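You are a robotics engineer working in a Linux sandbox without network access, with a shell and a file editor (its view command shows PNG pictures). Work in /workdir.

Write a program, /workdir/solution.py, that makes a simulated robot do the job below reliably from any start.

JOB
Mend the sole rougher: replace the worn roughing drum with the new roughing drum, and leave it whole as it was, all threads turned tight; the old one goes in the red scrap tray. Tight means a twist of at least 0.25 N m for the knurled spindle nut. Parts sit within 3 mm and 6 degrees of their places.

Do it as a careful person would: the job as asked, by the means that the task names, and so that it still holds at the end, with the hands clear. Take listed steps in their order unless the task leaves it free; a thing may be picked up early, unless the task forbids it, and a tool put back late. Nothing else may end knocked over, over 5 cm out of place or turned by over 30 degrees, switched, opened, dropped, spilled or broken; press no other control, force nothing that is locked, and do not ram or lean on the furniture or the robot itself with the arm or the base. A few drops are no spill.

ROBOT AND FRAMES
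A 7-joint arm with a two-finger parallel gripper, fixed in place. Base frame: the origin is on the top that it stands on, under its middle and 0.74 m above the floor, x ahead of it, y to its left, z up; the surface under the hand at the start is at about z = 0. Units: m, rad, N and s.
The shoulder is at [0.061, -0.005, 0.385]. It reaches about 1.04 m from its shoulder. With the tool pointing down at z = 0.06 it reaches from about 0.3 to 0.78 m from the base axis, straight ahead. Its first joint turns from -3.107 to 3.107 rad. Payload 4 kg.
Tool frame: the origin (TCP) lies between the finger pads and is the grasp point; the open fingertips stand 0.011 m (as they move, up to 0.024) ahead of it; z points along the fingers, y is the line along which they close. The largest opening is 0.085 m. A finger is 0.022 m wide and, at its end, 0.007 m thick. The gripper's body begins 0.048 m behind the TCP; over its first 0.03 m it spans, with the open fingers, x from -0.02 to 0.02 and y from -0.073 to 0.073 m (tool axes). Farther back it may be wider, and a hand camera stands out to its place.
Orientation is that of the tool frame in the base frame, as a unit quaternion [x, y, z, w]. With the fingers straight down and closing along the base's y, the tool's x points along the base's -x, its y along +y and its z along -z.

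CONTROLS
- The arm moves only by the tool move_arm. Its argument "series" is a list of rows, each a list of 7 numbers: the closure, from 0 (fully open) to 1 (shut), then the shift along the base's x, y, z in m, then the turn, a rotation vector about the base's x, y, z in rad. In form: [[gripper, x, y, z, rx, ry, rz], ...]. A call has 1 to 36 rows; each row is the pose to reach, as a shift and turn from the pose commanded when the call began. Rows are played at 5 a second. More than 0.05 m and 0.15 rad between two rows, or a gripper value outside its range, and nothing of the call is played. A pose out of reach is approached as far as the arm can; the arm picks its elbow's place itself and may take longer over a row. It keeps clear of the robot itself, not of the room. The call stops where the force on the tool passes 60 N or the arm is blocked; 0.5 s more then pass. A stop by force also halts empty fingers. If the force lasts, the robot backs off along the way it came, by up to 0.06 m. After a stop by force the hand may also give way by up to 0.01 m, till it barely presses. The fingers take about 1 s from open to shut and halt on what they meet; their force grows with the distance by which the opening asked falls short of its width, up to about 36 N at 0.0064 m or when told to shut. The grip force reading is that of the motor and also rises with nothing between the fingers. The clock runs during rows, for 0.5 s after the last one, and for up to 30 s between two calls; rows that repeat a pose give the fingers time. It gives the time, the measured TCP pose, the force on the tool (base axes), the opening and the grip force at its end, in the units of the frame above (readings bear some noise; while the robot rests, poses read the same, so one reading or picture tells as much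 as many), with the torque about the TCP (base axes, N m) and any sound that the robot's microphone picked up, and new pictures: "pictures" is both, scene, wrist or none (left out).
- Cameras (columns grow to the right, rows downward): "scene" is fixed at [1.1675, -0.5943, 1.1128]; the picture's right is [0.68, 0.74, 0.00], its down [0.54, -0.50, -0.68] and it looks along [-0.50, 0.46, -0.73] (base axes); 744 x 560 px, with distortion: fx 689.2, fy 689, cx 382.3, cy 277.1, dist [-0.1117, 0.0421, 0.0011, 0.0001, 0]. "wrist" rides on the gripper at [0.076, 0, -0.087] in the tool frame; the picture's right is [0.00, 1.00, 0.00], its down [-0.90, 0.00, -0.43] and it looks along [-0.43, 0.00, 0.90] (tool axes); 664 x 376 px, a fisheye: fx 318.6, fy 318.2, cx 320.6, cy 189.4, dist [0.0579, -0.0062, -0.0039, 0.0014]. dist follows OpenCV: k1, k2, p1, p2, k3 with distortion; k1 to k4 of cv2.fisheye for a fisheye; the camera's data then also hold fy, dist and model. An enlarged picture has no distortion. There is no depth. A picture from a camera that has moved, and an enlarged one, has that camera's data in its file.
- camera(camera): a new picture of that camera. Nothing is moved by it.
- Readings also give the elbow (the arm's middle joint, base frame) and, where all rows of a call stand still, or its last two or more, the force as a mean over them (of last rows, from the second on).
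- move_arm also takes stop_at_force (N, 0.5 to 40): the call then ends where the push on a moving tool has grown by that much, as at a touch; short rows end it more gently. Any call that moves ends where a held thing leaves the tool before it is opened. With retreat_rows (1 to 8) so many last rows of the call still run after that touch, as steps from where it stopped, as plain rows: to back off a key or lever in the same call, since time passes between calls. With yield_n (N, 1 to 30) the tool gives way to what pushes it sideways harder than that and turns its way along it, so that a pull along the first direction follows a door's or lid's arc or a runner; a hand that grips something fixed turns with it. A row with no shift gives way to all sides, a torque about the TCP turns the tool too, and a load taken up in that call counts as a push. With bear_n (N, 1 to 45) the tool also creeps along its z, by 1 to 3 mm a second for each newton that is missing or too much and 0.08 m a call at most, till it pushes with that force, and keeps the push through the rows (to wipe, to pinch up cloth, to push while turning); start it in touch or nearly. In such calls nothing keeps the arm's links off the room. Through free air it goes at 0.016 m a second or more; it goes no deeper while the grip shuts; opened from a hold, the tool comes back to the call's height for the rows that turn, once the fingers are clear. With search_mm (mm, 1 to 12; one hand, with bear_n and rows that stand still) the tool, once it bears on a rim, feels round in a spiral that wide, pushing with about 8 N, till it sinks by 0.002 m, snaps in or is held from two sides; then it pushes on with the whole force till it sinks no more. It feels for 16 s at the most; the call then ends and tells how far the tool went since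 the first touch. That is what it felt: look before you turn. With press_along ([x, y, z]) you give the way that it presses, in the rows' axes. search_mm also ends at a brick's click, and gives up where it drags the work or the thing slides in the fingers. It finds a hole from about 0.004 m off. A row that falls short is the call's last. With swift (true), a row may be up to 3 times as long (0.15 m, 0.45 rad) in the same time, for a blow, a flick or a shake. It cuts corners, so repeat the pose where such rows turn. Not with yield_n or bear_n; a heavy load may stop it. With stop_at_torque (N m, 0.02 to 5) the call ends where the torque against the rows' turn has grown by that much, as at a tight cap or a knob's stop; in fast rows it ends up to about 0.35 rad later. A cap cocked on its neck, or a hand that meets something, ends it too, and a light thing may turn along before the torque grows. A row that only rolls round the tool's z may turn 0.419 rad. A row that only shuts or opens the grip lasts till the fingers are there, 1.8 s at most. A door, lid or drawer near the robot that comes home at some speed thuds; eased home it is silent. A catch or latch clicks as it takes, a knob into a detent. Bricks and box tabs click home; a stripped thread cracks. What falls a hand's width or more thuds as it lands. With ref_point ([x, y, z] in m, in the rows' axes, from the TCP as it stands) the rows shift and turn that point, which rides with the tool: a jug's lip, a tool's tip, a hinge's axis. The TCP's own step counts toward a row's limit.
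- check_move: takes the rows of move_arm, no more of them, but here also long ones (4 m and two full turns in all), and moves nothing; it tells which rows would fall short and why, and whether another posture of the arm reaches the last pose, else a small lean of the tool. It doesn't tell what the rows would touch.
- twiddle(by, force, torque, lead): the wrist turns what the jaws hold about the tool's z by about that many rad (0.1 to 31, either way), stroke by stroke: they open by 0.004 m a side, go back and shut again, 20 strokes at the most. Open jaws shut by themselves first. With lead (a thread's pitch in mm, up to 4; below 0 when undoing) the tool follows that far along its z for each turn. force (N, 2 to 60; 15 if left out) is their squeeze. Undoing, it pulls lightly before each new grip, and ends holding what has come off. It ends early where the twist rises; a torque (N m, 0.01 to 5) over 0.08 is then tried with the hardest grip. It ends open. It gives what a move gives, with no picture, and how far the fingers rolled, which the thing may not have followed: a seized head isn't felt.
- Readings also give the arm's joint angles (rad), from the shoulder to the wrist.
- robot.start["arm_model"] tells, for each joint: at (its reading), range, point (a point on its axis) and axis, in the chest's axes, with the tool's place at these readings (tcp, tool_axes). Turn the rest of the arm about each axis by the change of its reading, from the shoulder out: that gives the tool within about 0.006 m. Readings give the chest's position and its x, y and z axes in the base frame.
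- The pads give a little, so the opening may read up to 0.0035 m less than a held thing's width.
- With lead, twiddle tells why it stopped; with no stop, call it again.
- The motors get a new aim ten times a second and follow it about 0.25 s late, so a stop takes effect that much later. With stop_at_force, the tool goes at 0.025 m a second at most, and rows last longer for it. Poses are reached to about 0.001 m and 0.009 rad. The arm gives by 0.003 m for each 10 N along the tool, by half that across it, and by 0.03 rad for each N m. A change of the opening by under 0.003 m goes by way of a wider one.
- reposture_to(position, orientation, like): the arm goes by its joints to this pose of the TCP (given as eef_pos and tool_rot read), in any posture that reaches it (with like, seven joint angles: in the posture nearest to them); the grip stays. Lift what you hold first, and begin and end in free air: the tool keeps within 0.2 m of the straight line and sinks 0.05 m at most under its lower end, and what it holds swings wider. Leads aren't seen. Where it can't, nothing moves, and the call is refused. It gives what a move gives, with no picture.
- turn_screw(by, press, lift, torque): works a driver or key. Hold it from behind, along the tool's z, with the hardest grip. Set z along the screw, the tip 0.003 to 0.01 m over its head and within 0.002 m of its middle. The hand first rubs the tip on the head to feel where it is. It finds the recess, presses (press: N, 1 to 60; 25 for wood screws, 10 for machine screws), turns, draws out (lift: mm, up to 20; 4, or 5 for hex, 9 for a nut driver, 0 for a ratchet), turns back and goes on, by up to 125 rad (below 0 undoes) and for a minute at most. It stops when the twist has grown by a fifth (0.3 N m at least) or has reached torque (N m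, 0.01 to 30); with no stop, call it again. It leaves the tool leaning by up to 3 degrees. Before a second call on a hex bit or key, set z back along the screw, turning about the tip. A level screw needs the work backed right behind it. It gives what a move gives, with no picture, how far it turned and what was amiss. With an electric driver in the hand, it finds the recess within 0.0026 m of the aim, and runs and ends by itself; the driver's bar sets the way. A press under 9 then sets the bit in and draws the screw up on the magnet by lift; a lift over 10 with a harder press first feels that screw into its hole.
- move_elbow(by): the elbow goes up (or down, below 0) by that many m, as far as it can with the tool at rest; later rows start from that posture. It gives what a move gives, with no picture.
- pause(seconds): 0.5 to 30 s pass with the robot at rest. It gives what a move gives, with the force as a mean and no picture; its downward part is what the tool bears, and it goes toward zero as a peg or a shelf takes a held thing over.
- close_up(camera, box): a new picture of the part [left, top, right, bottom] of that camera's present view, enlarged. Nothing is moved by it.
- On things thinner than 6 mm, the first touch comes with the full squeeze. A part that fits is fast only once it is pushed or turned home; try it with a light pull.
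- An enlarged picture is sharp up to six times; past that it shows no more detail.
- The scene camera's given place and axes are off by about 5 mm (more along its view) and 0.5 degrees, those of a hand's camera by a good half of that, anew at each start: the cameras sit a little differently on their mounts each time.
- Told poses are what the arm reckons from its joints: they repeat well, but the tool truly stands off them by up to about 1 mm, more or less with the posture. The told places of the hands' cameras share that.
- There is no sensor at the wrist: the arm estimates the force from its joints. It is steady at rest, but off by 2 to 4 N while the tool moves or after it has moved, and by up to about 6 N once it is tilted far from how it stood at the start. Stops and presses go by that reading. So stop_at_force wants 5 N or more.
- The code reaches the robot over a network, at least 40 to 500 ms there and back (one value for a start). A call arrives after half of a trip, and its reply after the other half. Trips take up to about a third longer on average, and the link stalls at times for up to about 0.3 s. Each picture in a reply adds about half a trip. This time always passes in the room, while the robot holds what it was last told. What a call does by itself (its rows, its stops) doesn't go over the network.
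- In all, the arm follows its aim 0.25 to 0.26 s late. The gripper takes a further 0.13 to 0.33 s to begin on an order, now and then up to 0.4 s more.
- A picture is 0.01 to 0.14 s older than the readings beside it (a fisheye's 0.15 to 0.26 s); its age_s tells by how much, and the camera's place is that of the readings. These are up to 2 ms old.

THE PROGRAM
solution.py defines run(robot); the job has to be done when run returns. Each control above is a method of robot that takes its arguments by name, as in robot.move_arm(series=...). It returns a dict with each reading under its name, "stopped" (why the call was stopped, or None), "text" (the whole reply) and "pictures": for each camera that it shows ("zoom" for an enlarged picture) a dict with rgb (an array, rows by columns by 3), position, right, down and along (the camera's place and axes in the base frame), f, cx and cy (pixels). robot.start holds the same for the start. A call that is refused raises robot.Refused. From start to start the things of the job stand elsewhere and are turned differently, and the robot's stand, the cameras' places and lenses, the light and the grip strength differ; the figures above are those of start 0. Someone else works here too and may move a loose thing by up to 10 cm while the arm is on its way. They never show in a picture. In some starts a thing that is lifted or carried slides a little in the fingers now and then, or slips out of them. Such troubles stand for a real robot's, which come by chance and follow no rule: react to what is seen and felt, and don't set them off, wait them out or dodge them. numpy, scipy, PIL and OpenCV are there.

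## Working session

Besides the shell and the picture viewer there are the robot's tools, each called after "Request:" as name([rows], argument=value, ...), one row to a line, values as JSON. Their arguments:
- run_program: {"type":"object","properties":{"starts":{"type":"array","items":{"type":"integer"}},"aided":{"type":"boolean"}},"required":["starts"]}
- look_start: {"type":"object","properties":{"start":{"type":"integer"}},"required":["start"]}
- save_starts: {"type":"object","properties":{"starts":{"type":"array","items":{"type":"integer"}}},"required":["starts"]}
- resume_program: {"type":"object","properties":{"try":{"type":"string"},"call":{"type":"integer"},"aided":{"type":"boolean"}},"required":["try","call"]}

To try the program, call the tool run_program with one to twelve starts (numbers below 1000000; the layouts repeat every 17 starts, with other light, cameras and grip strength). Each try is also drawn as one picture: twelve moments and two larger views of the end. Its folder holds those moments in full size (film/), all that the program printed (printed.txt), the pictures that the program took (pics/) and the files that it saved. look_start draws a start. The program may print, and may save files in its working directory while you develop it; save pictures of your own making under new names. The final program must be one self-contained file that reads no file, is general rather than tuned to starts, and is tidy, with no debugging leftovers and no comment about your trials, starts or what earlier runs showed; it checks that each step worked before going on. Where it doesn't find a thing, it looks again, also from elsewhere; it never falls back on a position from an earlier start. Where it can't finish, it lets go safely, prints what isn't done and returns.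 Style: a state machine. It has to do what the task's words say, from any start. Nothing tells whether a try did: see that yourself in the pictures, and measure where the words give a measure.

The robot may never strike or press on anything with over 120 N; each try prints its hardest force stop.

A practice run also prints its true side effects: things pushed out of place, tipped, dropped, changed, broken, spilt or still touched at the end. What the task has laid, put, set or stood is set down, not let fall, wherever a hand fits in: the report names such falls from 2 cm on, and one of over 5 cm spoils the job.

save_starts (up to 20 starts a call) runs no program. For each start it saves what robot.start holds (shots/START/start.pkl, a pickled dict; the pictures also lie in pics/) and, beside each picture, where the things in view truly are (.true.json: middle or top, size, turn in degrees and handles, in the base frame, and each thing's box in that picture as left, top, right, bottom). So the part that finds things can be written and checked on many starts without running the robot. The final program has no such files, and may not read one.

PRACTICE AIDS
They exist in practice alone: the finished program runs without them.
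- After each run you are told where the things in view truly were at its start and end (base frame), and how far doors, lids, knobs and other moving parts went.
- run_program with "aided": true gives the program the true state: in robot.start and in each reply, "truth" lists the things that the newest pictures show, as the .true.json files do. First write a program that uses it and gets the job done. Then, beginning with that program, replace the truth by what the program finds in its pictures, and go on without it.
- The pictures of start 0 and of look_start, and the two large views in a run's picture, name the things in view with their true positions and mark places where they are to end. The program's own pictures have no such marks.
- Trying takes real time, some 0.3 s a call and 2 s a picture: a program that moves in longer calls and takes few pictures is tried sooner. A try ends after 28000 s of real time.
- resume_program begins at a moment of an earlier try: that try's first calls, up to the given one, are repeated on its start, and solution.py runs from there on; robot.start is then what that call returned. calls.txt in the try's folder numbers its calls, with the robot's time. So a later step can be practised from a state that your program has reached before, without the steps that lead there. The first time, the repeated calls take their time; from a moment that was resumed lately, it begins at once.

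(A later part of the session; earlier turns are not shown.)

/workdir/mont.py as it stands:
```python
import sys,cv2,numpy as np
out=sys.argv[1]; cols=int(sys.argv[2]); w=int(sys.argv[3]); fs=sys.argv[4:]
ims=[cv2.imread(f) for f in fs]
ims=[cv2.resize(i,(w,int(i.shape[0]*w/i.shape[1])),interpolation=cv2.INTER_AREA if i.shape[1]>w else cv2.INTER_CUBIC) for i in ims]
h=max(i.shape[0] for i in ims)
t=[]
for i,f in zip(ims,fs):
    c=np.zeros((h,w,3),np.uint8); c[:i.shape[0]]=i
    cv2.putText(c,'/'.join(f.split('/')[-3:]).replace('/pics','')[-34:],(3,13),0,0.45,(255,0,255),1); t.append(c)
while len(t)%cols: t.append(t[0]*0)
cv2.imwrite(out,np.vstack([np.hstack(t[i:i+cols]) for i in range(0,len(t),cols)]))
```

Request:
run_program(starts=[1,2,4,5,9,11,12,15], aided=true)

```text
start 1: the program ran to its end; ended at 738 s after 172 calls; force stops 0; side effects: none; picture: runs/010_start1/film.png
truly, at the start (base frame, m): new roughing drum middle [0.505, -0.136, 0.018], turned -64.0 degrees; brass brush middle [0.37, -0.005, 0.104], turned 0.0 degrees; clamp flange middle [0.37, -0.005, 0.122], turned 0.0 degrees; spindle guard middle [0.37, 0.008, 0.107], turned 0.0 degrees; knurled spindle nut middle [0.37, -0.005, 0.137], turned 0.0 degrees; worn roughing drum middle [0.37, -0.005, 0.06], turned 0.0 degrees; red scrap tray top [0.742, -0.086, 0.004], turned 27.0 degrees; leaflet middle [0.36, 0.201, 0.133], turned 2.0 degrees
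truly, at the end (base frame, m): new roughing drum middle [0.37, -0.005, 0.06], turned -166.0 degrees; brass brush middle [0.37, -0.005, 0.104], turned -1.0 degrees; clamp flange middle [0.37, -0.005, 0.122], turned -1.0 degrees; spindle guard middle [0.37, 0.008, 0.107], turned 0.0 degrees; knurled spindle nut middle [0.37, -0.005, 0.137], turned 138.0 degrees; worn roughing drum middle [0.743, -0.086, 0.022], turned 162.0 degrees; red scrap tray top [0.743, -0.086, 0.004], turned 27.0 degrees; leaflet middle [0.36, 0.201, 0.133], turned 2.0 degrees
3] 
   T guard [0.67, 0.077, 0.123] 0.0 0 [0.05, 0.196]
   best guard roll -0.01935242241545465 slack 0.1966167674063506 clear 0.01817991235662338
over guard: t=725.6 pos=[0.3693, 0.0058, 0.3205] F=[-0.4, -0.5, -1.3] w=0.014 q=[0.194, 0.106, 0.199, 2.049, -0.024, 0.986, 0.017] 
   T guard [0.37, 0.007, 0.238] 0.0 0 [0.165, 0.311]
go: t=727.1 pos=[0.3702, 0.0059, 0.3056] F=[-0.1, -0.8, -1.1] w=0.014 q=[0.19, 0.131, 0.197, 2.077, -0.031, 0.932, 0.023] 
down: t=731.8 pos=[0.3694, 0.0056, 0.2084] F=[-0.4, -0.2, 0.2] w=0.014 q=[0.175, 0.335, 0.201, 2.239, -0.122, 0.574, 0.117] 
down: t=733.8 pos=[0.3697, 0.0063, 0.189] F=[-1.5, -0.4, 0.5] w=0.014 q=[0.159, 0.386, 0.182, 2.26, -0.143, 0.503, 0.136] ["stopped in row 5: the force on the tool changed by as much as was asked; the commanded pose now lies on the row's line, as far alo"]
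   short 3.509852549540837e-05
grip: t=735.6 pos=[0.3696, 0.0062, 0.189] F=[-1.0, -0.5, 0.7] w=0.0283 q=[0.159, 0.386, 0.182, 2.262, -0.143, 0.503, 0.136] 
left guard: t=736.8 pos=[0.3697, 0.0063, 0.2493] F=[0.4, -0.5, 1.2] w=0.0283 q=[0.197, 0.236, 0.218, 2.182, -0.077, 0.726, 0.072] 
   T guard [0.37, 0.008, 0.107] 0.0 0 [0.034, 0.18]
go: t=738.3 pos=[0.3694, 0.0058, 0.3292] F=[0.5, -1.0, 0.3] w=0.0283 q=[0.218, 0.093, 0.222, 2.033, -0.024, 1.014, 0.016] 
...................................................................................................
...................................................................................................
...................................................................................................
...................................................................................................
...................................................................................................
...................................................................................................
...................................................................................................
...................................................................................................
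...................................................................................................
...................................................................................................
...................................................................................................
...................................................................................................

start 2: the program ran to its end; ended at 376 s after 93 calls; force stops 0; side effects: none; picture: runs/010_start2/film.png
truly, at the start (base frame, m): new roughing drum middle [0.466, -0.184, 0.018], turned 53.0 degrees; brass brush middle [0.37, -0.055, 0.104], turned 0.0 degrees; clamp flange middle [0.37, -0.055, 0.122], turned 0.0 degrees; spindle guard middle [0.37, -0.042, 0.107], turned 0.0 degrees; knurled spindle nut middle [0.37, -0.055, 0.137], turned 0.0 degrees; worn roughing drum middle [0.37, -0.055, 0.06], turned 0.0 degrees; red scrap tray top [0.64, -0.065, 0.004], turned 23.0 degrees; red scrap tray middle [0.64, -0.065, 0.02], turned 23.0 degrees
truly, at the end (base frame, m): new roughing drum middle [0.466, -0.184, 0.018], turned 53.0 degrees; spindle spacer middle [0.531, -0.128, 0.007], turned -15.0 degrees; brass brush middle [0.661, -0.224, 0.012], turned -5.0 degrees; clamp flange middle [0.561, -0.204, 0.006], turned 0.0 degrees; spindle guard middle [0.34, -0.212, 0.073], turned 0.0 degrees; knurled spindle nut middle [0.531, 0.045, 0.009], turned -110.0 degrees; worn roughing drum middle [0.641, -0.064, 0.022], turned 158.0 degrees; red scrap tray top [0.64, -0.065, 0.004], turned 23.0 degrees; red scrap tray middle [0.64, -0.065, 0.02], turned 23.0 degrees; leaflet middle [0.371, 0.216, 0.133], turned 0.0 degrees
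16 q=[0.382, 1.03, 1.107, 1.297, 2.236, -1.339, -2.037] 
go: t=371.4 pos=[0.49, -0.1689, 0.2101] F=[0.3, 0.1, 1.4] w=0.0716 q=[0.312, 1.552, 2.04, 1.766, 1.686, -2.025, -3.058] ['out of reach, approached as far as the arm can: row 15 (row 15: joint 6, 7 at its end (1 is at the shoulder); short by 0.004 m and']
EVENT HALT Halt('reach')
pause: t=374.0 pos=[0.4897, -0.1688, 0.2101] F=[0.5, -0.3, 1.3] w=0.0716 q=[0.311, 1.55, 2.037, 1.766, 1.688, -2.026, -3.054] 
halt: t=374.8 pos=[0.4897, -0.1688, 0.2101] F=[0.4, -0.1, 1.4] w=0.0716 q=[0.311, 1.55, 2.037, 1.766, 1.688, -2.026, -3.054] 
halt: t=376.1 pos=[0.4874, -0.1694, 0.2893] F=[0.0, 0.3, 0.0] w=0.0716 q=[0.305, 1.377, 2.082, 1.669, 1.838, -2.053, -3.063] ['out of reach, approached as far as the arm can: row 3 (row 3: joint 6, 7 at its end (1 is at the shoulder); short by 0.011 m and 0']
   END new roughing drum [0.466, -0.184, 0.018] 0
   END spindle spacer [0.531, -0.128, 0.007] 0
   END brass brush [0.661, -0.224, 0.012] 0
   END clamp flange [0.561, -0.204, 0.006] 0
   END spindle guard [0.34, -0.212, 0.073] 0
   END knurled spindle nut [0.531, 0.045, 0.009] 0
   END worn roughing drum [0.641, -0.064, 0.022] 0
   END red scrap tray None None
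   END red scrap tray [0.64, -0.065, 0.02] 0
   END leaflet [0.371, 0.216, 0.133] 0
...................................................................................................
...................................................................................................
...................................................................................................
...................................................................................................
...................................................................................................
...................................................................................................
...................................................................................................
...................................................................................................
...................................................................................................
...................................................................................................
...................................................................................................
...................................................................................................

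start 4: the program crashed; ended at 493 s after 148 calls; force stops 0; side effects: none; picture: runs/010_start4/film.png
truly, at the start (base frame, m): new roughing drum middle [0.329, 0.013, 0.018], turned -68.0 degrees; brass brush middle [0.48, -0.145, 0.104], turned -180.0 degrees; clamp flange middle [0.48, -0.145, 0.122], turned -180.0 degrees; spindle guard middle [0.48, -0.158, 0.107], turned 180.0 degrees; knurled spindle nut middle [0.48, -0.145, 0.137], turned -180.0 degrees; worn roughing drum middle [0.48, -0.145, 0.06], turned -180.0 degrees; red scrap tray top [0.238, -0.232, 0.004], turned 165.0 degrees
truly, at the end (base frame, m): new roughing drum middle [0.479, -0.145, 0.06], turned -133.0 degrees; spindle spacer middle [0.48, -0.145, 0.085], turned 179.0 degrees; brass brush middle [0.48, -0.145, 0.104], turned 180.0 degrees; clamp flange middle [0.479, -0.145, 0.122], turned 171.0 degrees; spindle guard middle [0.691, 0.011, 0.073], turned 180.0 degrees; knurled spindle nut middle [0.531, 0.05, 0.009], turned 147.0 degrees; worn roughing drum middle [0.237, -0.233, 0.022], turned -165.0 degrees; red scrap tray top [0.238, -0.232, 0.004], turned 165.0 degrees; red scrap tray middle [0.238, -0.232, 0.02], turned 165.0 degrees; leaflet middle [0.611, -0.367, 0.133], turned 171.0 degrees
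-1.3, 2.3] w=0.0547 q=[-0.108, 0.834, -0.131, 1.946, 0.262, 0.377, -0.276] 
   T nut [0.482, -0.005, 0.009] 147.0 0 [0.0, 0.018]
go: t=483.6 pos=[0.4817, -0.0056, 0.0474] F=[0.7, -1.4, 0.7] w=0.0547 q=[-0.096, 0.88, -0.113, 1.946, 0.269, 0.328, -0.281] 
go: t=485.1 pos=[0.4822, -0.0054, 0.0273] F=[-0.1, 0.2, 1.6] w=0.0547 q=[-0.084, 0.927, -0.096, 1.939, 0.272, 0.284, -0.286] 
grip: t=487.1 pos=[0.482, -0.0055, 0.027] F=[-0.3, 0.2, 2.1] w=0.0369 q=[-0.084, 0.927, -0.096, 1.939, 0.272, 0.284, -0.286] 
held nut: t=488.6 pos=[0.4815, -0.0055, 0.0782] F=[-0.5, -0.6, 0.2] w=0.0289 q=[-0.126, 0.81, -0.157, 1.95, 0.293, 0.401, -0.304] 
   T nut [0.508, 0.028, 0.02] 147.0 144 [0.0, 0.041]
EVENT HALT Halt('nut tilted')
pause: t=491.5 pos=[0.4814, -0.0054, 0.0771] F=[-1.1, -0.5, 0.0] w=0.0 q=[-0.126, 0.812, -0.157, 1.95, 0.293, 0.4, -0.304] 
halt: t=492.5 pos=[0.4814, -0.0054, 0.0771] F=[-1.2, -0.1, 0.0] w=0.0 q=[-0.126, 0.812, -0.157, 1.95, 0.293, 0.4, -0.304] ['stopped in row 1: the held thing left the tool; the commanded pose is now the measured one']
Traceback (most recent call last):
  File "solution.py", line 274, in run
    try: j.run()
         ~~~~~^^
  File "solution.py", line 270, in run
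    s.pick(k,False); s.put(k,raised(s.m,PARTS[k]['seat']),True)
    ~~~~~~^^^^^^^^^
  File "solution.py", line 220, in pick
    s.line(raised(s.aim,(.16-bottom) if onm else .05),step=.015,pictures='wrist',tag='held '+k); s.held(k); del s.at[k]
                                                                                                 ~~~~~~^^^
  File "solution.py", line 222, in held
    n=s.truth(k)
  File "solution.py", line 161, in truth
    if t['tilt']>10: raise Halt(k+' tilted')
                     ^^^^^^^^^^^^^^^^^^^^^^^
<run_path>.Halt: nut tilted

During handling of the above exception, another exception occurred:

Traceback (most recent call last):
  File "solution.py", line 278, in run
    j.play([j.aim],pictures='both',tag='halt')
    ~~~~~~^^^^^^^^^^^^^^^^^^^^^^^^^^^^^^^^^^^^
  File "solution.py", line 129, in play
    if 'force' not in r['stopped']: raise Lost(r['stopped'])
                                    ^^^^^^^^^^^^^^^^^^^^^^^^
<run_path>.Lost: stopped in row 1: the held thing left the tool; the commanded pose is now the measured one

start 5: the program ran to its end; ended at 724 s after 170 calls; force stops 0; side effects: none; picture: runs/010_start5/film.png
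truly, at the start (base frame, m): new roughing drum middle [0.202, -0.403, 0.018], turned -38.0 degrees; brass brush middle [0.005, -0.53, 0.104], turned 90.0 degrees; clamp flange middle [0.005, -0.53, 0.122], turned 90.0 degrees; spindle guard middle [-0.008, -0.53, 0.107], turned 90.0 degrees; knurled spindle nut middle [0.005, -0.53, 0.137], turned 90.0 degrees; worn roughing drum middle [0.005, -0.53, 0.06], turned 90.0 degrees; red scrap tray top [0.01, -0.33, 0.004], turned 100.0 degrees; red scrap tray middle [0.01, -0.33, 0.02], turned 100.0 degrees; leaflet middle [-0.24, -0.649, 0.133], turned 81.0 degrees
truly, at the end (base frame, m): new roughing drum middle [0.005, -0.53, 0.06], turned -105.0 degrees; brass brush middle [0.004, -0.53, 0.104], turned 134.0 degrees; clamp flange middle [0.005, -0.53, 0.122], turned 0.0 degrees; spindle guard middle [-0.008, -0.53, 0.107], turned 90.0 degrees; knurled spindle nut middle [0.005, -0.53, 0.137], turned -92.0 degrees; worn roughing drum middle [0.009, -0.33, 0.022], turned 10.0 degrees; red scrap tray top [0.01, -0.33, 0.004], turned 100.0 degrees; leaflet middle [-0.24, -0.649, 0.133], turned 81.0 degrees; red scrap tray middle [0.01, -0.33, 0.02], turned 100.0 degrees
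3] 90.0 0 [0.05, 0.196]
   best guard roll 0.12389052639623177 slack 0.9632419544065993 clear 0.018179912356623296
over guard: t=710.6 pos=[-0.0058, -0.529, 0.3202] F=[1.0, 1.9, -1.9] w=0.014 q=[-2.267, 0.997, -1.403, 1.285, -2.169, -1.585, 2.602] 
   T guard [-0.007, -0.53, 0.238] 90.0 0 [0.165, 0.311]
go: t=712.2 pos=[-0.0059, -0.5299, 0.3051] F=[0.8, 1.4, -1.9] w=0.014 q=[-2.269, 1.014, -1.389, 1.309, -2.155, -1.559, 2.588] 
down: t=717.0 pos=[-0.0055, -0.5299, 0.2082] F=[1.2, 1.7, -1.7] w=0.014 q=[-2.278, 1.138, -1.316, 1.445, -2.042, -1.395, 2.506] 
down: t=719.1 pos=[-0.0065, -0.5294, 0.1894] F=[-0.5, 1.6, 0.1] w=0.014 q=[-2.276, 1.161, -1.293, 1.464, -2.019, -1.361, 2.492] ["stopped in row 5: the force on the tool changed by as much as was asked; the commanded pose now lies on the row's line, as far alo"]
   short 0.0004350985254955586
grip: t=721.1 pos=[-0.0059, -0.5301, 0.1893] F=[0.2, 1.5, 0.0] w=0.0284 q=[-2.274, 1.161, -1.292, 1.461, -2.019, -1.361, 2.492] 
left guard: t=722.5 pos=[-0.0055, -0.5295, 0.2497] F=[1.2, 2.4, -0.7] w=0.0284 q=[-2.276, 1.077, -1.342, 1.398, -2.1, -1.454, 2.539] 
   T guard [-0.008, -0.53, 0.107] 90.0 0 [0.034, 0.18]
go: t=724.0 pos=[-0.0058, -0.53, 0.3299] F=[0.1, 0.8, -0.1] w=0.0284 q=[-2.258, 0.977, -1.393, 1.264, -2.187, -1.597, 2.616] 
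...................................................................................................
...................................................................................................
...................................................................................................
...................................................................................................
...................................................................................................
...................................................................................................
...................................................................................................
...................................................................................................
...................................................................................................
...................................................................................................
...................................................................................................
...................................................................................................

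start 9: the program ran to its end; ended at 41 s after 16 calls; force stops 0; side effects: none; picture: runs/010_start9/film.png
truly, at the start (base frame, m): new roughing drum middle [0.393, -0.175, 0.018], turned -88.0 degrees; brass brush middle [0.37, -0.055, 0.104], turned 0.0 degrees; clamp flange middle [0.37, -0.055, 0.122], turned 0.0 degrees; spindle guard middle [0.37, -0.042, 0.107], turned 0.0 degrees; knurled spindle nut middle [0.37, -0.055, 0.137], turned 0.0 degrees; worn roughing drum middle [0.37, -0.055, 0.06], turned 0.0 degrees; red scrap tray top [0.582, -0.179, 0.004], turned 176.0 degrees; leaflet middle [0.461, 0.164, 0.133], turned 6.0 degrees
truly, at the end (base frame, m): new roughing drum middle [0.393, -0.175, 0.018], turned -88.0 degrees; brass brush middle [0.37, -0.055, 0.104], turned 0.0 degrees; clamp flange middle [0.37, -0.055, 0.122], turned 0.0 degrees; spindle guard middle [0.373, 0.043, 0.071], turned 0.0 degrees; knurled spindle nut middle [0.37, -0.055, 0.137], turned 0.0 degrees; worn roughing drum middle [0.37, -0.055, 0.06], turned 0.0 degrees; red scrap tray top [0.582, -0.179, 0.004], turned 176.0 degrees; leaflet middle [0.459, 0.191, 0.133], turned 1.0 degrees; red scrap tray middle [0.582, -0.179, 0.02], turned 176.0 degrees
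1.1, 1.9] w=0.0323 q=[-0.058, 0.391, 0.108, 2.246, -0.077, 0.508, 0.223] 
grip: t=33.1 pos=[0.3699, -0.0437, 0.1886] F=[0.2, 2.1, 1.4] w=0.0141 q=[-0.056, 0.391, 0.108, 2.248, -0.077, 0.506, 0.222] 
held guard: t=36.0 pos=[0.3707, -0.0441, 0.3154] F=[0.5, 0.6, 0.1] w=0.0 q=[-0.026, 0.124, 0.129, 2.047, -0.016, 0.969, 0.162] ['stopped in row 9: the held thing left the tool; the commanded pose is now the measured one']
EVENT HALT Lost('stopped in row 9: the held thing left the tool; the commanded pose is now the measured one')
pause: t=38.9 pos=[0.3705, -0.0441, 0.3153] F=[1.1, 1.0, -0.4] w=0.0 q=[-0.026, 0.124, 0.129, 2.047, -0.016, 0.969, 0.162] 
halt: t=39.9 pos=[0.3705, -0.0441, 0.3153] F=[1.5, 1.6, -0.4] w=0.0 q=[-0.026, 0.124, 0.129, 2.047, -0.016, 0.969, 0.162] 
halt: t=41.0 pos=[0.3701, -0.044, 0.3252] F=[1.5, 1.1, 0.5] w=0.0 q=[-0.024, 0.108, 0.129, 2.028, -0.012, 1.002, 0.159] 
   END new roughing drum [0.393, -0.175, 0.018] 0
   END brass brush [0.37, -0.055, 0.104] 0
   END clamp flange [0.37, -0.055, 0.122] 0
   END spindle guard [0.373, 0.043, 0.071] 94
   END knurled spindle nut [0.37, -0.055, 0.137] 0
   END worn roughing drum [0.37, -0.055, 0.06] 0
   END red scrap tray None None
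   END leaflet [0.459, 0.191, 0.133] 0
   END red scrap tray [0.582, -0.179, 0.02] 0
...................................................................................................
...................................................................................................
...................................................................................................
...................................................................................................
...................................................................................................
...................................................................................................
...................................................................................................
...................................................................................................
...................................................................................................
...................................................................................................
...................................................................................................
...................................................................................................

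start 11: the program ran to its end; ended at 375 s after 93 calls; force stops 0; side effects: none; picture: runs/010_start11/film.png
truly, at the start (base frame, m): new roughing drum middle [0.814, -0.196, 0.018], turned 143.0 degrees; brass brush middle [0.42, -0.155, 0.104], turned 0.0 degrees; clamp flange middle [0.42, -0.155, 0.122], turned 0.0 degrees; spindle guard middle [0.42, -0.142, 0.107], turned 0.0 degrees; knurled spindle nut middle [0.42, -0.155, 0.137], turned 0.0 degrees; worn roughing drum middle [0.42, -0.155, 0.06], turned 0.0 degrees; red scrap tray top [0.597, -0.209, 0.004], turned 179.0 degrees
truly, at the end (base frame, m): new roughing drum middle [0.814, -0.196, 0.018], turned 143.0 degrees; spindle spacer middle [0.36, -0.349, 0.007], turned -10.0 degrees; brass brush middle [0.699, -0.075, 0.012], turned 36.0 degrees; clamp flange middle [0.5, -0.335, 0.006], turned 6.0 degrees; spindle guard middle [0.22, -0.311, 0.073], turned 0.0 degrees; knurled spindle nut middle [0.42, -0.296, 0.009], turned -84.0 degrees; worn roughing drum middle [0.597, -0.209, 0.022], turned -31.0 degrees; red scrap tray top [0.598, -0.209, 0.004], turned 179.0 degrees; red scrap tray middle [0.598, -0.209, 0.02], turned 179.0 degrees; arch shank middle [1.07, -0.07, 0.006], turned 5.0 degrees; forefoot rail middle [1.1, -0.205, 0.004], turned -4.0 degrees; heel bridge middle [1.1, -0.14, 0.004], turned 4.0 degrees; forefoot rail middle [1.1, -0.265, 0.004], turned 6.0 degrees; leaflet middle [0.453, 0.07, 0.133], turned -18.0 degrees
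009] ['out of reach, approached as far as the arm can: row 5 (row 5: joint 4 at its end (1 is at the shoulder); short by 0.018 m and 0.03']
EVENT HALT Halt('reach')
pause: t=371.8 pos=[0.7546, -0.2021, 0.2097] F=[0.2, 1.1, 0.0] w=0.0709 q=[-0.279, 1.365, 0.176, 0.047, -0.173, 1.728, -0.009] 
halt: t=372.7 pos=[0.7547, -0.2021, 0.2097] F=[0.1, 1.1, -0.5] w=0.0709 q=[-0.279, 1.365, 0.176, 0.047, -0.173, 1.728, -0.009] 
halt: t=374.6 pos=[0.7523, -0.2016, 0.2319] F=[-0.4, 0.8, -1.3] w=0.0709 q=[-0.281, 1.342, 0.229, 0.023, -0.227, 1.768, -0.01] ['out of reach, approached as far as the arm can: row 2 (row 2: joint 4 at its end (1 is at the shoulder); short by 0.023 m and 0.0 ']
   END new roughing drum [0.814, -0.196, 0.018] 0
   END spindle spacer [0.36, -0.349, 0.007] 0
   END brass brush [0.699, -0.075, 0.012] 0
   END clamp flange [0.5, -0.335, 0.006] 0
   END spindle guard [0.22, -0.311, 0.073] 0
   END knurled spindle nut [0.42, -0.296, 0.009] 0
   END worn roughing drum [0.597, -0.209, 0.022] 0
   END red scrap tray None None
   END red scrap tray [0.598, -0.209, 0.02] 0
   END arch shank [1.07, -0.07, 0.006] 0
   END forefoot rail [1.1, -0.205, 0.004] 0
   END heel bridge [1.1, -0.14, 0.004] 0
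   END forefoot rail [1.1, -0.265, 0.004] 0
   END leaflet [0.453, 0.07, 0.133] 0
...................................................................................................
...................................................................................................
...................................................................................................
...................................................................................................
...................................................................................................
...................................................................................................
...................................................................................................
...................................................................................................
...................................................................................................
...................................................................................................
...................................................................................................
...................................................................................................

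start 12: the program ran to its end; ended at 728 s after 170 calls; force stops 0; side effects: none; picture: runs/010_start12/film.png
truly, at the start (base frame, m): new roughing drum middle [0.538, -0.026, 0.018], turned 121.0 degrees; brass brush middle [0.32, 0.145, 0.104], turned 0.0 degrees; clamp flange middle [0.32, 0.145, 0.122], turned 0.0 degrees; spindle guard middle [0.32, 0.158, 0.107], turned 0.0 degrees; knurled spindle nut middle [0.32, 0.145, 0.137], turned 0.0 degrees; worn roughing drum middle [0.32, 0.145, 0.06], turned 0.0 degrees; red scrap tray top [0.541, 0.121, 0.004], turned -9.0 degrees; red scrap tray middle [0.541, 0.121, 0.02], turned -9.0 degrees; leaflet middle [0.239, 0.359, 0.133], turned -6.0 degrees
truly, at the end (base frame, m): new roughing drum middle [0.321, 0.145, 0.06], turned -105.0 degrees; brass brush middle [0.32, 0.145, 0.104], turned -1.0 degrees; clamp flange middle [0.321, 0.145, 0.122], turned 0.0 degrees; spindle guard middle [0.32, 0.157, 0.107], turned 0.0 degrees; knurled spindle nut middle [0.32, 0.145, 0.137], turned -95.0 degrees; worn roughing drum middle [0.541, 0.121, 0.022], turned 35.0 degrees; red scrap tray top [0.541, 0.121, 0.004], turned -9.0 degrees; leaflet middle [0.239, 0.359, 0.133], turned -6.0 degrees; red scrap tray middle [0.541, 0.121, 0.02], turned -9.0 degrees
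2.571] 
   T guard [0.671, -0.013, 0.123] 0.0 0 [0.05, 0.196]
   best guard roll -0.540419500270584 slack 0.17598581859580475 clear 0.018179912356623296
over guard: t=715.2 pos=[0.3213, 0.1555, 0.3203] F=[1.4, 0.8, -0.7] w=0.014 q=[1.691, 0.709, 1.859, 2.084, 2.45, -1.356, -2.717] 
   T guard [0.321, 0.156, 0.238] 0.0 0 [0.165, 0.311]
go: t=717.3 pos=[0.3207, 0.1561, 0.3051] F=[1.1, 1.0, -1.3] w=0.014 q=[1.674, 0.723, 1.826, 2.115, 2.419, -1.319, -2.697] 
down: t=722.0 pos=[0.32, 0.1557, 0.2076] F=[0.9, 1.3, -1.8] w=0.014 q=[1.511, 0.84, 1.557, 2.279, 2.164, -1.11, -2.522] 
down: t=723.9 pos=[0.32, 0.1563, 0.1889] F=[0.8, 0.2, 0.4] w=0.014 q=[1.478, 0.866, 1.497, 2.304, 2.098, -1.073, -2.478] ["stopped in row 5: the force on the tool changed by as much as was asked; the commanded pose now lies on the row's line, as far alo"]
   short -6.490147450444184e-05
grip: t=725.6 pos=[0.32, 0.1563, 0.1889] F=[1.0, 0.1, 0.1] w=0.0284 q=[1.478, 0.866, 1.496, 2.304, 2.098, -1.073, -2.478] 
left guard: t=726.7 pos=[0.3202, 0.1554, 0.2491] F=[2.4, 0.6, 0.5] w=0.0284 q=[1.587, 0.768, 1.669, 2.222, 2.295, -1.176, -2.616] 
   T guard [0.32, 0.157, 0.107] 0.0 0 [0.034, 0.18]
go: t=728.1 pos=[0.3201, 0.1556, 0.3294] F=[-0.1, 0.8, -1.5] w=0.0284 q=[1.714, 0.691, 1.876, 2.068, 2.473, -1.368, -2.74] 
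...................................................................................................
...................................................................................................
...................................................................................................
...................................................................................................
...................................................................................................
...................................................................................................
...................................................................................................
...................................................................................................
...................................................................................................
...................................................................................................
...................................................................................................
...................................................................................................

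start 15: the program ran to its end; ended at 694 s after 178 calls; force stops 0; side effects: none; picture: runs/010_start15/film.png
truly, at the start (base frame, m): new roughing drum middle [0.513, -0.067, 0.018], turned 141.0 degrees; brass brush middle [0.449, -0.159, 0.104], turned 135.0 degrees; clamp flange middle [0.449, -0.159, 0.122], turned 135.0 degrees; spindle guard middle [0.44, -0.168, 0.107], turned 135.0 degrees; knurled spindle nut middle [0.449, -0.159, 0.137], turned 135.0 degrees; worn roughing drum middle [0.449, -0.159, 0.06], turned 135.0 degrees; red scrap tray top [0.368, 0.015, 0.004], turned 127.0 degrees; red scrap tray middle [0.368, 0.015, 0.02], turned 127.0 degrees; leaflet middle [0.3, -0.345, 0.133], turned 127.0 degrees
truly, at the end (base frame, m): new roughing drum middle [0.449, -0.159, 0.06], turned 90.0 degrees; brass brush middle [0.449, -0.159, 0.104], turned 120.0 degrees; clamp flange middle [0.449, -0.159, 0.122], turned 128.0 degrees; spindle guard middle [0.44, -0.168, 0.107], turned 135.0 degrees; knurled spindle nut middle [0.449, -0.159, 0.137], turned 95.0 degrees; worn roughing drum middle [0.368, 0.015, 0.022], turned 97.0 degrees; red scrap tray top [0.368, 0.014, 0.004], turned 127.0 degrees; leaflet middle [0.3, -0.345, 0.133], turned 127.0 degrees; red scrap tray middle [0.368, 0.014, 0.02], turned 127.0 degrees
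23] 135.0 0 [0.051, 0.196]
   best guard roll -0.37300175570812755 slack 0.5325399317963293 clear 0.018179912356623435
over guard: t=681.5 pos=[0.4415, -0.1672, 0.3199] F=[-2.5, 0.8, -2.7] w=0.0141 q=[-0.168, 0.346, 0.337, 1.745, -0.133, 1.072, -0.239] 
   T guard [0.441, -0.167, 0.238] 135.0 0 [0.165, 0.311]
go: t=682.6 pos=[0.4417, -0.1669, 0.3051] F=[-1.2, -0.4, -2.5] w=0.0141 q=[-0.171, 0.363, 0.333, 1.772, -0.14, 1.028, -0.232] 
down: t=687.1 pos=[0.4415, -0.1666, 0.2082] F=[-1.9, 0.4, -2.5] w=0.0141 q=[-0.213, 0.517, 0.288, 1.908, -0.215, 0.744, -0.166] 
down: t=689.0 pos=[0.441, -0.1676, 0.1889] F=[-0.8, 1.7, 0.4] w=0.0141 q=[-0.225, 0.555, 0.274, 1.925, -0.23, 0.691, -0.15] ["stopped in row 5: the force on the tool changed by as much as was asked; the commanded pose now lies on the row's line, as far alo"]
   short -6.490147450471939e-05
grip: t=691.3 pos=[0.441, -0.1668, 0.1889] F=[-1.0, -0.1, -1.5] w=0.0283 q=[-0.223, 0.553, 0.274, 1.927, -0.23, 0.689, -0.152] 
left guard: t=692.3 pos=[0.4408, -0.167, 0.2489] F=[-1.8, 1.6, 0.1] w=0.0283 q=[-0.192, 0.445, 0.311, 1.862, -0.178, 0.859, -0.197] 
   T guard [0.44, -0.168, 0.107] 135.0 0 [0.034, 0.18]
go: t=693.5 pos=[0.4413, -0.1665, 0.3288] F=[0.0, 1.4, -0.8] w=0.0283 q=[-0.168, 0.333, 0.335, 1.73, -0.124, 1.096, -0.248] 
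...................................................................................................
...................................................................................................
...................................................................................................
...................................................................................................
...................................................................................................
...................................................................................................
...................................................................................................
...................................................................................................
...................................................................................................
...................................................................................................
...................................................................................................
...................................................................................................
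```

```bash
cd /workdir; for i in 1 2 4 5 9 11 12 15; do echo == $i; grep -E "EVENT|sound|heard|thud" runs/010_start$i/printed.txt | cut -c1-120 ; done; grep "left nut" -A1 runs/010_start4/printed.txt | head -2 | cut -c1-100;  python3 mont.py pics/m.png 2 700 runs/010_start9/pics/$(ls runs/010_start9/pics | grep scene.png | tail -1) runs/010_start9/pics/$(ls runs/010_start9/pics | grep wrist.png | tail -1) runs/010_start4/pics/$(ls runs/010_start4/pics | grep scene.png | tail -1) runs/010_start4/pics/$(ls runs/010_start4/pics | grep wrist.png | tail -1)
```

```text
== 1
   EVENT slid nut [0.0001 0.0001 0.0062]
== 2
   EVENT slid nut [-0.0005 -0.0005  0.0026]
EVENT HALT Halt('reach')
== 4
   EVENT slid nut [-0.     -0.0007  0.002 ]
EVENT HALT Halt('nut tilted')
== 5
== 9
EVENT HALT Lost('stopped in row 9: the held thing left the tool; the commanded pose is now the measured one')
== 11
   EVENT slid guard [0.0003 0.001  0.0046]
   EVENT slid nut [-0.0002 -0.0001  0.002 ]
   EVENT slid brush [0.0008 0.0006 0.0032]
EVENT HALT Halt('reach')
== 12
== 15
   EVENT slid guard [-0.0005 -0.0021  0.0004]
   EVENT slid nut [-0.0003  0.0002  0.0037]
   EVENT moved new [0.032 0.058 0.   ]
   EVENT moved new [0.015 0.026 0.   ]
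left nut: t=289.5 pos=[0.4812, -0.0034, 0.0907] F=[-0.4, 0.3, 2.1] w=0.0517 q=[-0.401, 0.871, -0.583
   T nut [0.482, -0.005, 0.009] 147.0 0 [0.0, 0.018]
```

View /workdir/pics/m.png

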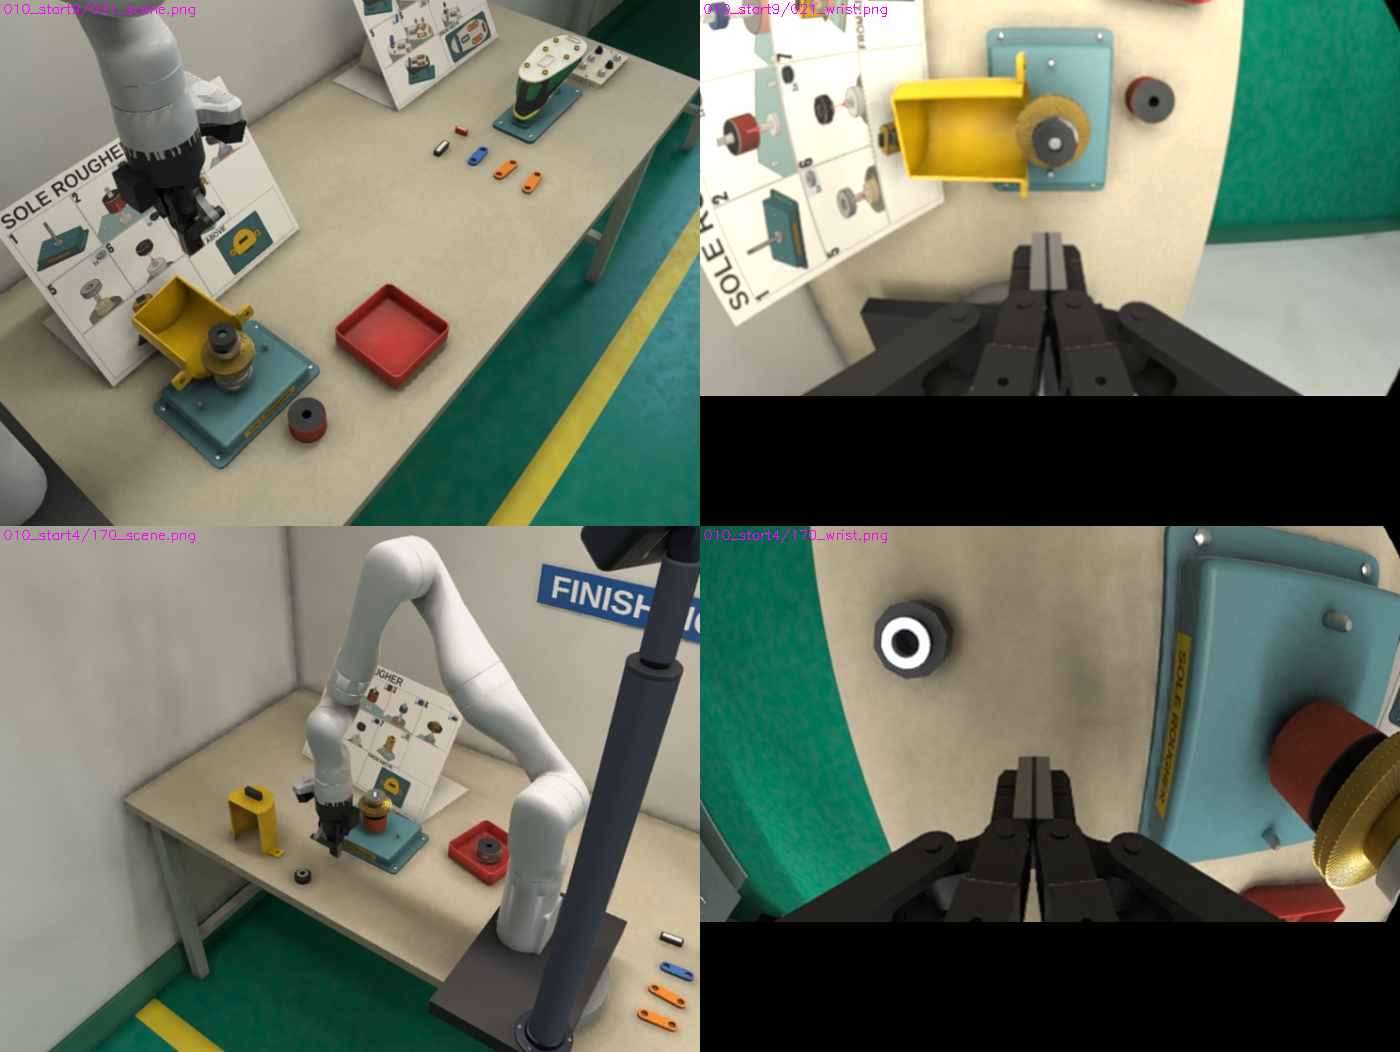

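```bash
cd /workdir && ls -la . dev runs && cat dev/a_base.py && cat dev/cam.py
```

```text
.:
total 48
drwxr-xr-x  7 agent agent  4096 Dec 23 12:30 .
drwxr-xr-x 22 root  root   4096 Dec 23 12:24 ..
drwxr-xr-x  2 agent agent  4096 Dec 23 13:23 dev
-rw-r--r--  1 agent agent   611 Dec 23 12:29 mont.py
drwxr-xr-x  2 agent agent  4096 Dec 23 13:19 pics
drwxr-xr-x 22 agent agent  4096 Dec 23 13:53 runs
drwxr-xr-x 19 agent agent  4096 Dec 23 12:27 shots
-rw-r--r--  1 agent agent 14954 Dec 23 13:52 solution.py
drwxr-xr-x  3 agent agent  4096 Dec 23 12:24 start0

dev:
total 68
drwxr-xr-x 2 agent agent  4096 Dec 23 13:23 .
drwxr-xr-x 7 agent agent  4096 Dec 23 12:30 ..
-rw-r--r-- 1 agent agent  1766 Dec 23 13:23 a_base.py
-rw-r--r-- 1 agent agent 13188 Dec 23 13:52 aided1.py
-rw-r--r-- 1 agent agent  1185 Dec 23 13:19 cam.py
-rw-r--r-- 1 agent agent  1089 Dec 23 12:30 e1.py
-rw-r--r-- 1 agent agent   419 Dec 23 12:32 e2.py
-rw-r--r-- 1 agent agent  1716 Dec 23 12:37 e3.py
-rw-r--r-- 1 agent agent  3300 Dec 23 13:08 e4.py
-rw-r--r-- 1 agent agent   848 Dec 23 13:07 kin.py
-rw-r--r-- 1 agent agent  2246 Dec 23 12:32 lib0.py
-rw-r--r-- 1 agent agent  2956 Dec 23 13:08 lib1.py
-rw-r--r-- 1 agent agent   808 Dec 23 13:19 o1.py
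-rw-r--r-- 1 agent agent  1634 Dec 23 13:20 o2.py

runs:
total 88
drwxr-xr-x 22 agent agent 4096 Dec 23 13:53 .
drwxr-xr-x  7 agent agent 4096 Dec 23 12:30 ..
drwxr-xr-x  4 agent agent 4096 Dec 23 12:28 002_start7
drwxr-xr-x  4 agent agent 4096 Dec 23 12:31 003_start7
drwxr-xr-x  4 agent agent 4096 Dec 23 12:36 004_start7
drwxr-xr-x  4 agent agent 4096 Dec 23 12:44 005_start7
drwxr-xr-x  4 agent agent 4096 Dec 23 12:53 006_start7
drwxr-xr-x  4 agent agent 4096 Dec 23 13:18 007_start7
drwxr-xr-x  4 agent agent 4096 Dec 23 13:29 008_start0
drwxr-xr-x  4 agent agent 4096 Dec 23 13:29 008_start3
drwxr-xr-x  4 agent agent 4096 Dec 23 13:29 008_start8
drwxr-xr-x  4 agent agent 4096 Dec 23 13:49 009_start0
drwxr-xr-x  4 agent agent 4096 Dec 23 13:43 009_start3
drwxr-xr-x  4 agent agent 4096 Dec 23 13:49 009_start8
drwxr-xr-x  4 agent agent 4096 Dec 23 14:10 010_start1
drwxr-xr-x  4 agent agent 4096 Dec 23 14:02 010_start11
drwxr-xr-x  4 agent agent 4096 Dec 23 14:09 010_start12
drwxr-xr-x  4 agent agent 4096 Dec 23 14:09 010_start15
drwxr-xr-x  4 agent agent 4096 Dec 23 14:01 010_start2
drwxr-xr-x  4 agent agent 4096 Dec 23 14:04 010_start4
drwxr-xr-x  4 agent agent 4096 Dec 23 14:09 010_start5
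drwxr-xr-x  4 agent agent 4096 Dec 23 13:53 010_start9
import cv2
import numpy as np
from scipy.spatial.transform import Rotation

UP = np.array([0.0, 0.0, 1.0])


# ---------------------------------------------------------------- poses (4 x 4 matrices)

def wrap(angle):
    return (angle + np.pi) % (2 * np.pi) - np.pi


def frame(position=(0, 0, 0), turn=(0, 0, 0)):
    pose = np.eye(4)
    pose[:3, :3] = Rotation.from_rotvec(turn).as_matrix()
    pose[:3, 3] = position
    return pose


def upright(x, y, z=0.0, yaw=0.0):
    return frame((x, y, z), (0, 0, yaw))


def inverse(pose):
    out = np.eye(4)
    out[:3, :3] = pose[:3, :3].T
    out[:3, 3] = -pose[:3, :3].T @ pose[:3, 3]
    return out


def apply(pose, points):
    return np.asarray(points, float) @ pose[:3, :3].T + pose[:3, 3]


def shifted(pose, by):
    return frame(by) @ pose


def raised(pose, by):
    return shifted(pose, (0, 0, by))


def turn_between(first, second):
    return Rotation.from_matrix(second[:3, :3] @ first[:3, :3].T).as_rotvec()


def blend(first, second, share):
    pose = frame(turn=share * turn_between(first, second)) @ first
    pose[:3, 3] = first[:3, 3] + share * (second[:3, 3] - first[:3, 3])
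    return pose


def yaw_of(pose):
    return np.arctan2(pose[1, 0], pose[0, 0])


def lean_of(pose):
    return np.arccos(np.clip(pose[2, 2], -1, 1))


def hand_pose(position, heading, tilt=0.0):
    """Fingers down with the camera towards the heading; a tilt swings the fingers that way too."""
    return frame(position, (0, 0, heading)) @ frame(turn=(np.pi, 0, 0)) @ frame(turn=(0, tilt, 0))


def heading_of(tool):
    return np.arctan2(tool[0, 1], -tool[1, 1])


def fingertip(opening):
    """How far the fingertips stand ahead of the TCP."""
    return np.sqrt(0.057 ** 2 - (opening / 2 - 0.005) ** 2) - 0.032
import json,cv2,numpy as np
def load(path):
    d=json.load(open(path.replace('.png','.json'))); d['rgb']=cv2.imread(path)[:,:,::-1].copy()
    for k in ('position','right','down','along','dist'):
        if k in d: d[k]=np.array(d[k],float)
    return d
def project(c,P):
    q=(np.asarray(P,float)-c['position'])@np.array([c['right'],c['down'],c['along']]).T
    x,y=q[...,0]/np.maximum(q[...,2],1e-6),q[...,1]/np.maximum(q[...,2],1e-6)
    if c.get('model')=='fisheye':
        r=np.hypot(x,y)+1e-12; t=np.arctan(r); k=c['dist']; s=t*(1+k[0]*t**2+k[1]*t**4+k[2]*t**6+k[3]*t**8)/r; x,y=x*s,y*s
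    elif c.get('model')=='radial':
        k1,k2,p1,p2,k3=c['dist']; r2=x*x+y*y; s=1+k1*r2+k2*r2**2+k3*r2**3
        x,y=x*s+2*p1*x*y+p2*(r2+2*x*x),y*s+p1*(r2+2*y*y)+2*p2*x*y
    return np.stack([c['f']*x+c['cx'],c.get('fy',c['f'])*y+c['cy']],-1)
def ortho(c,centre,yaw,z,half,res):
    a=np.arange(-half[0],half[0],res); b=np.arange(half[1],-half[1],-res); A,B=np.meshgrid(a,b)
    P=np.stack([centre[0]+A*np.cos(yaw)-B*np.sin(yaw),centre[1]+A*np.sin(yaw)+B*np.cos(yaw),A*0+z],-1)
    uv=project(c,P).astype(np.float32)
    return cv2.remap(c['rgb'],uv[...,0],uv[...,1],cv2.INTER_LINEAR)
```

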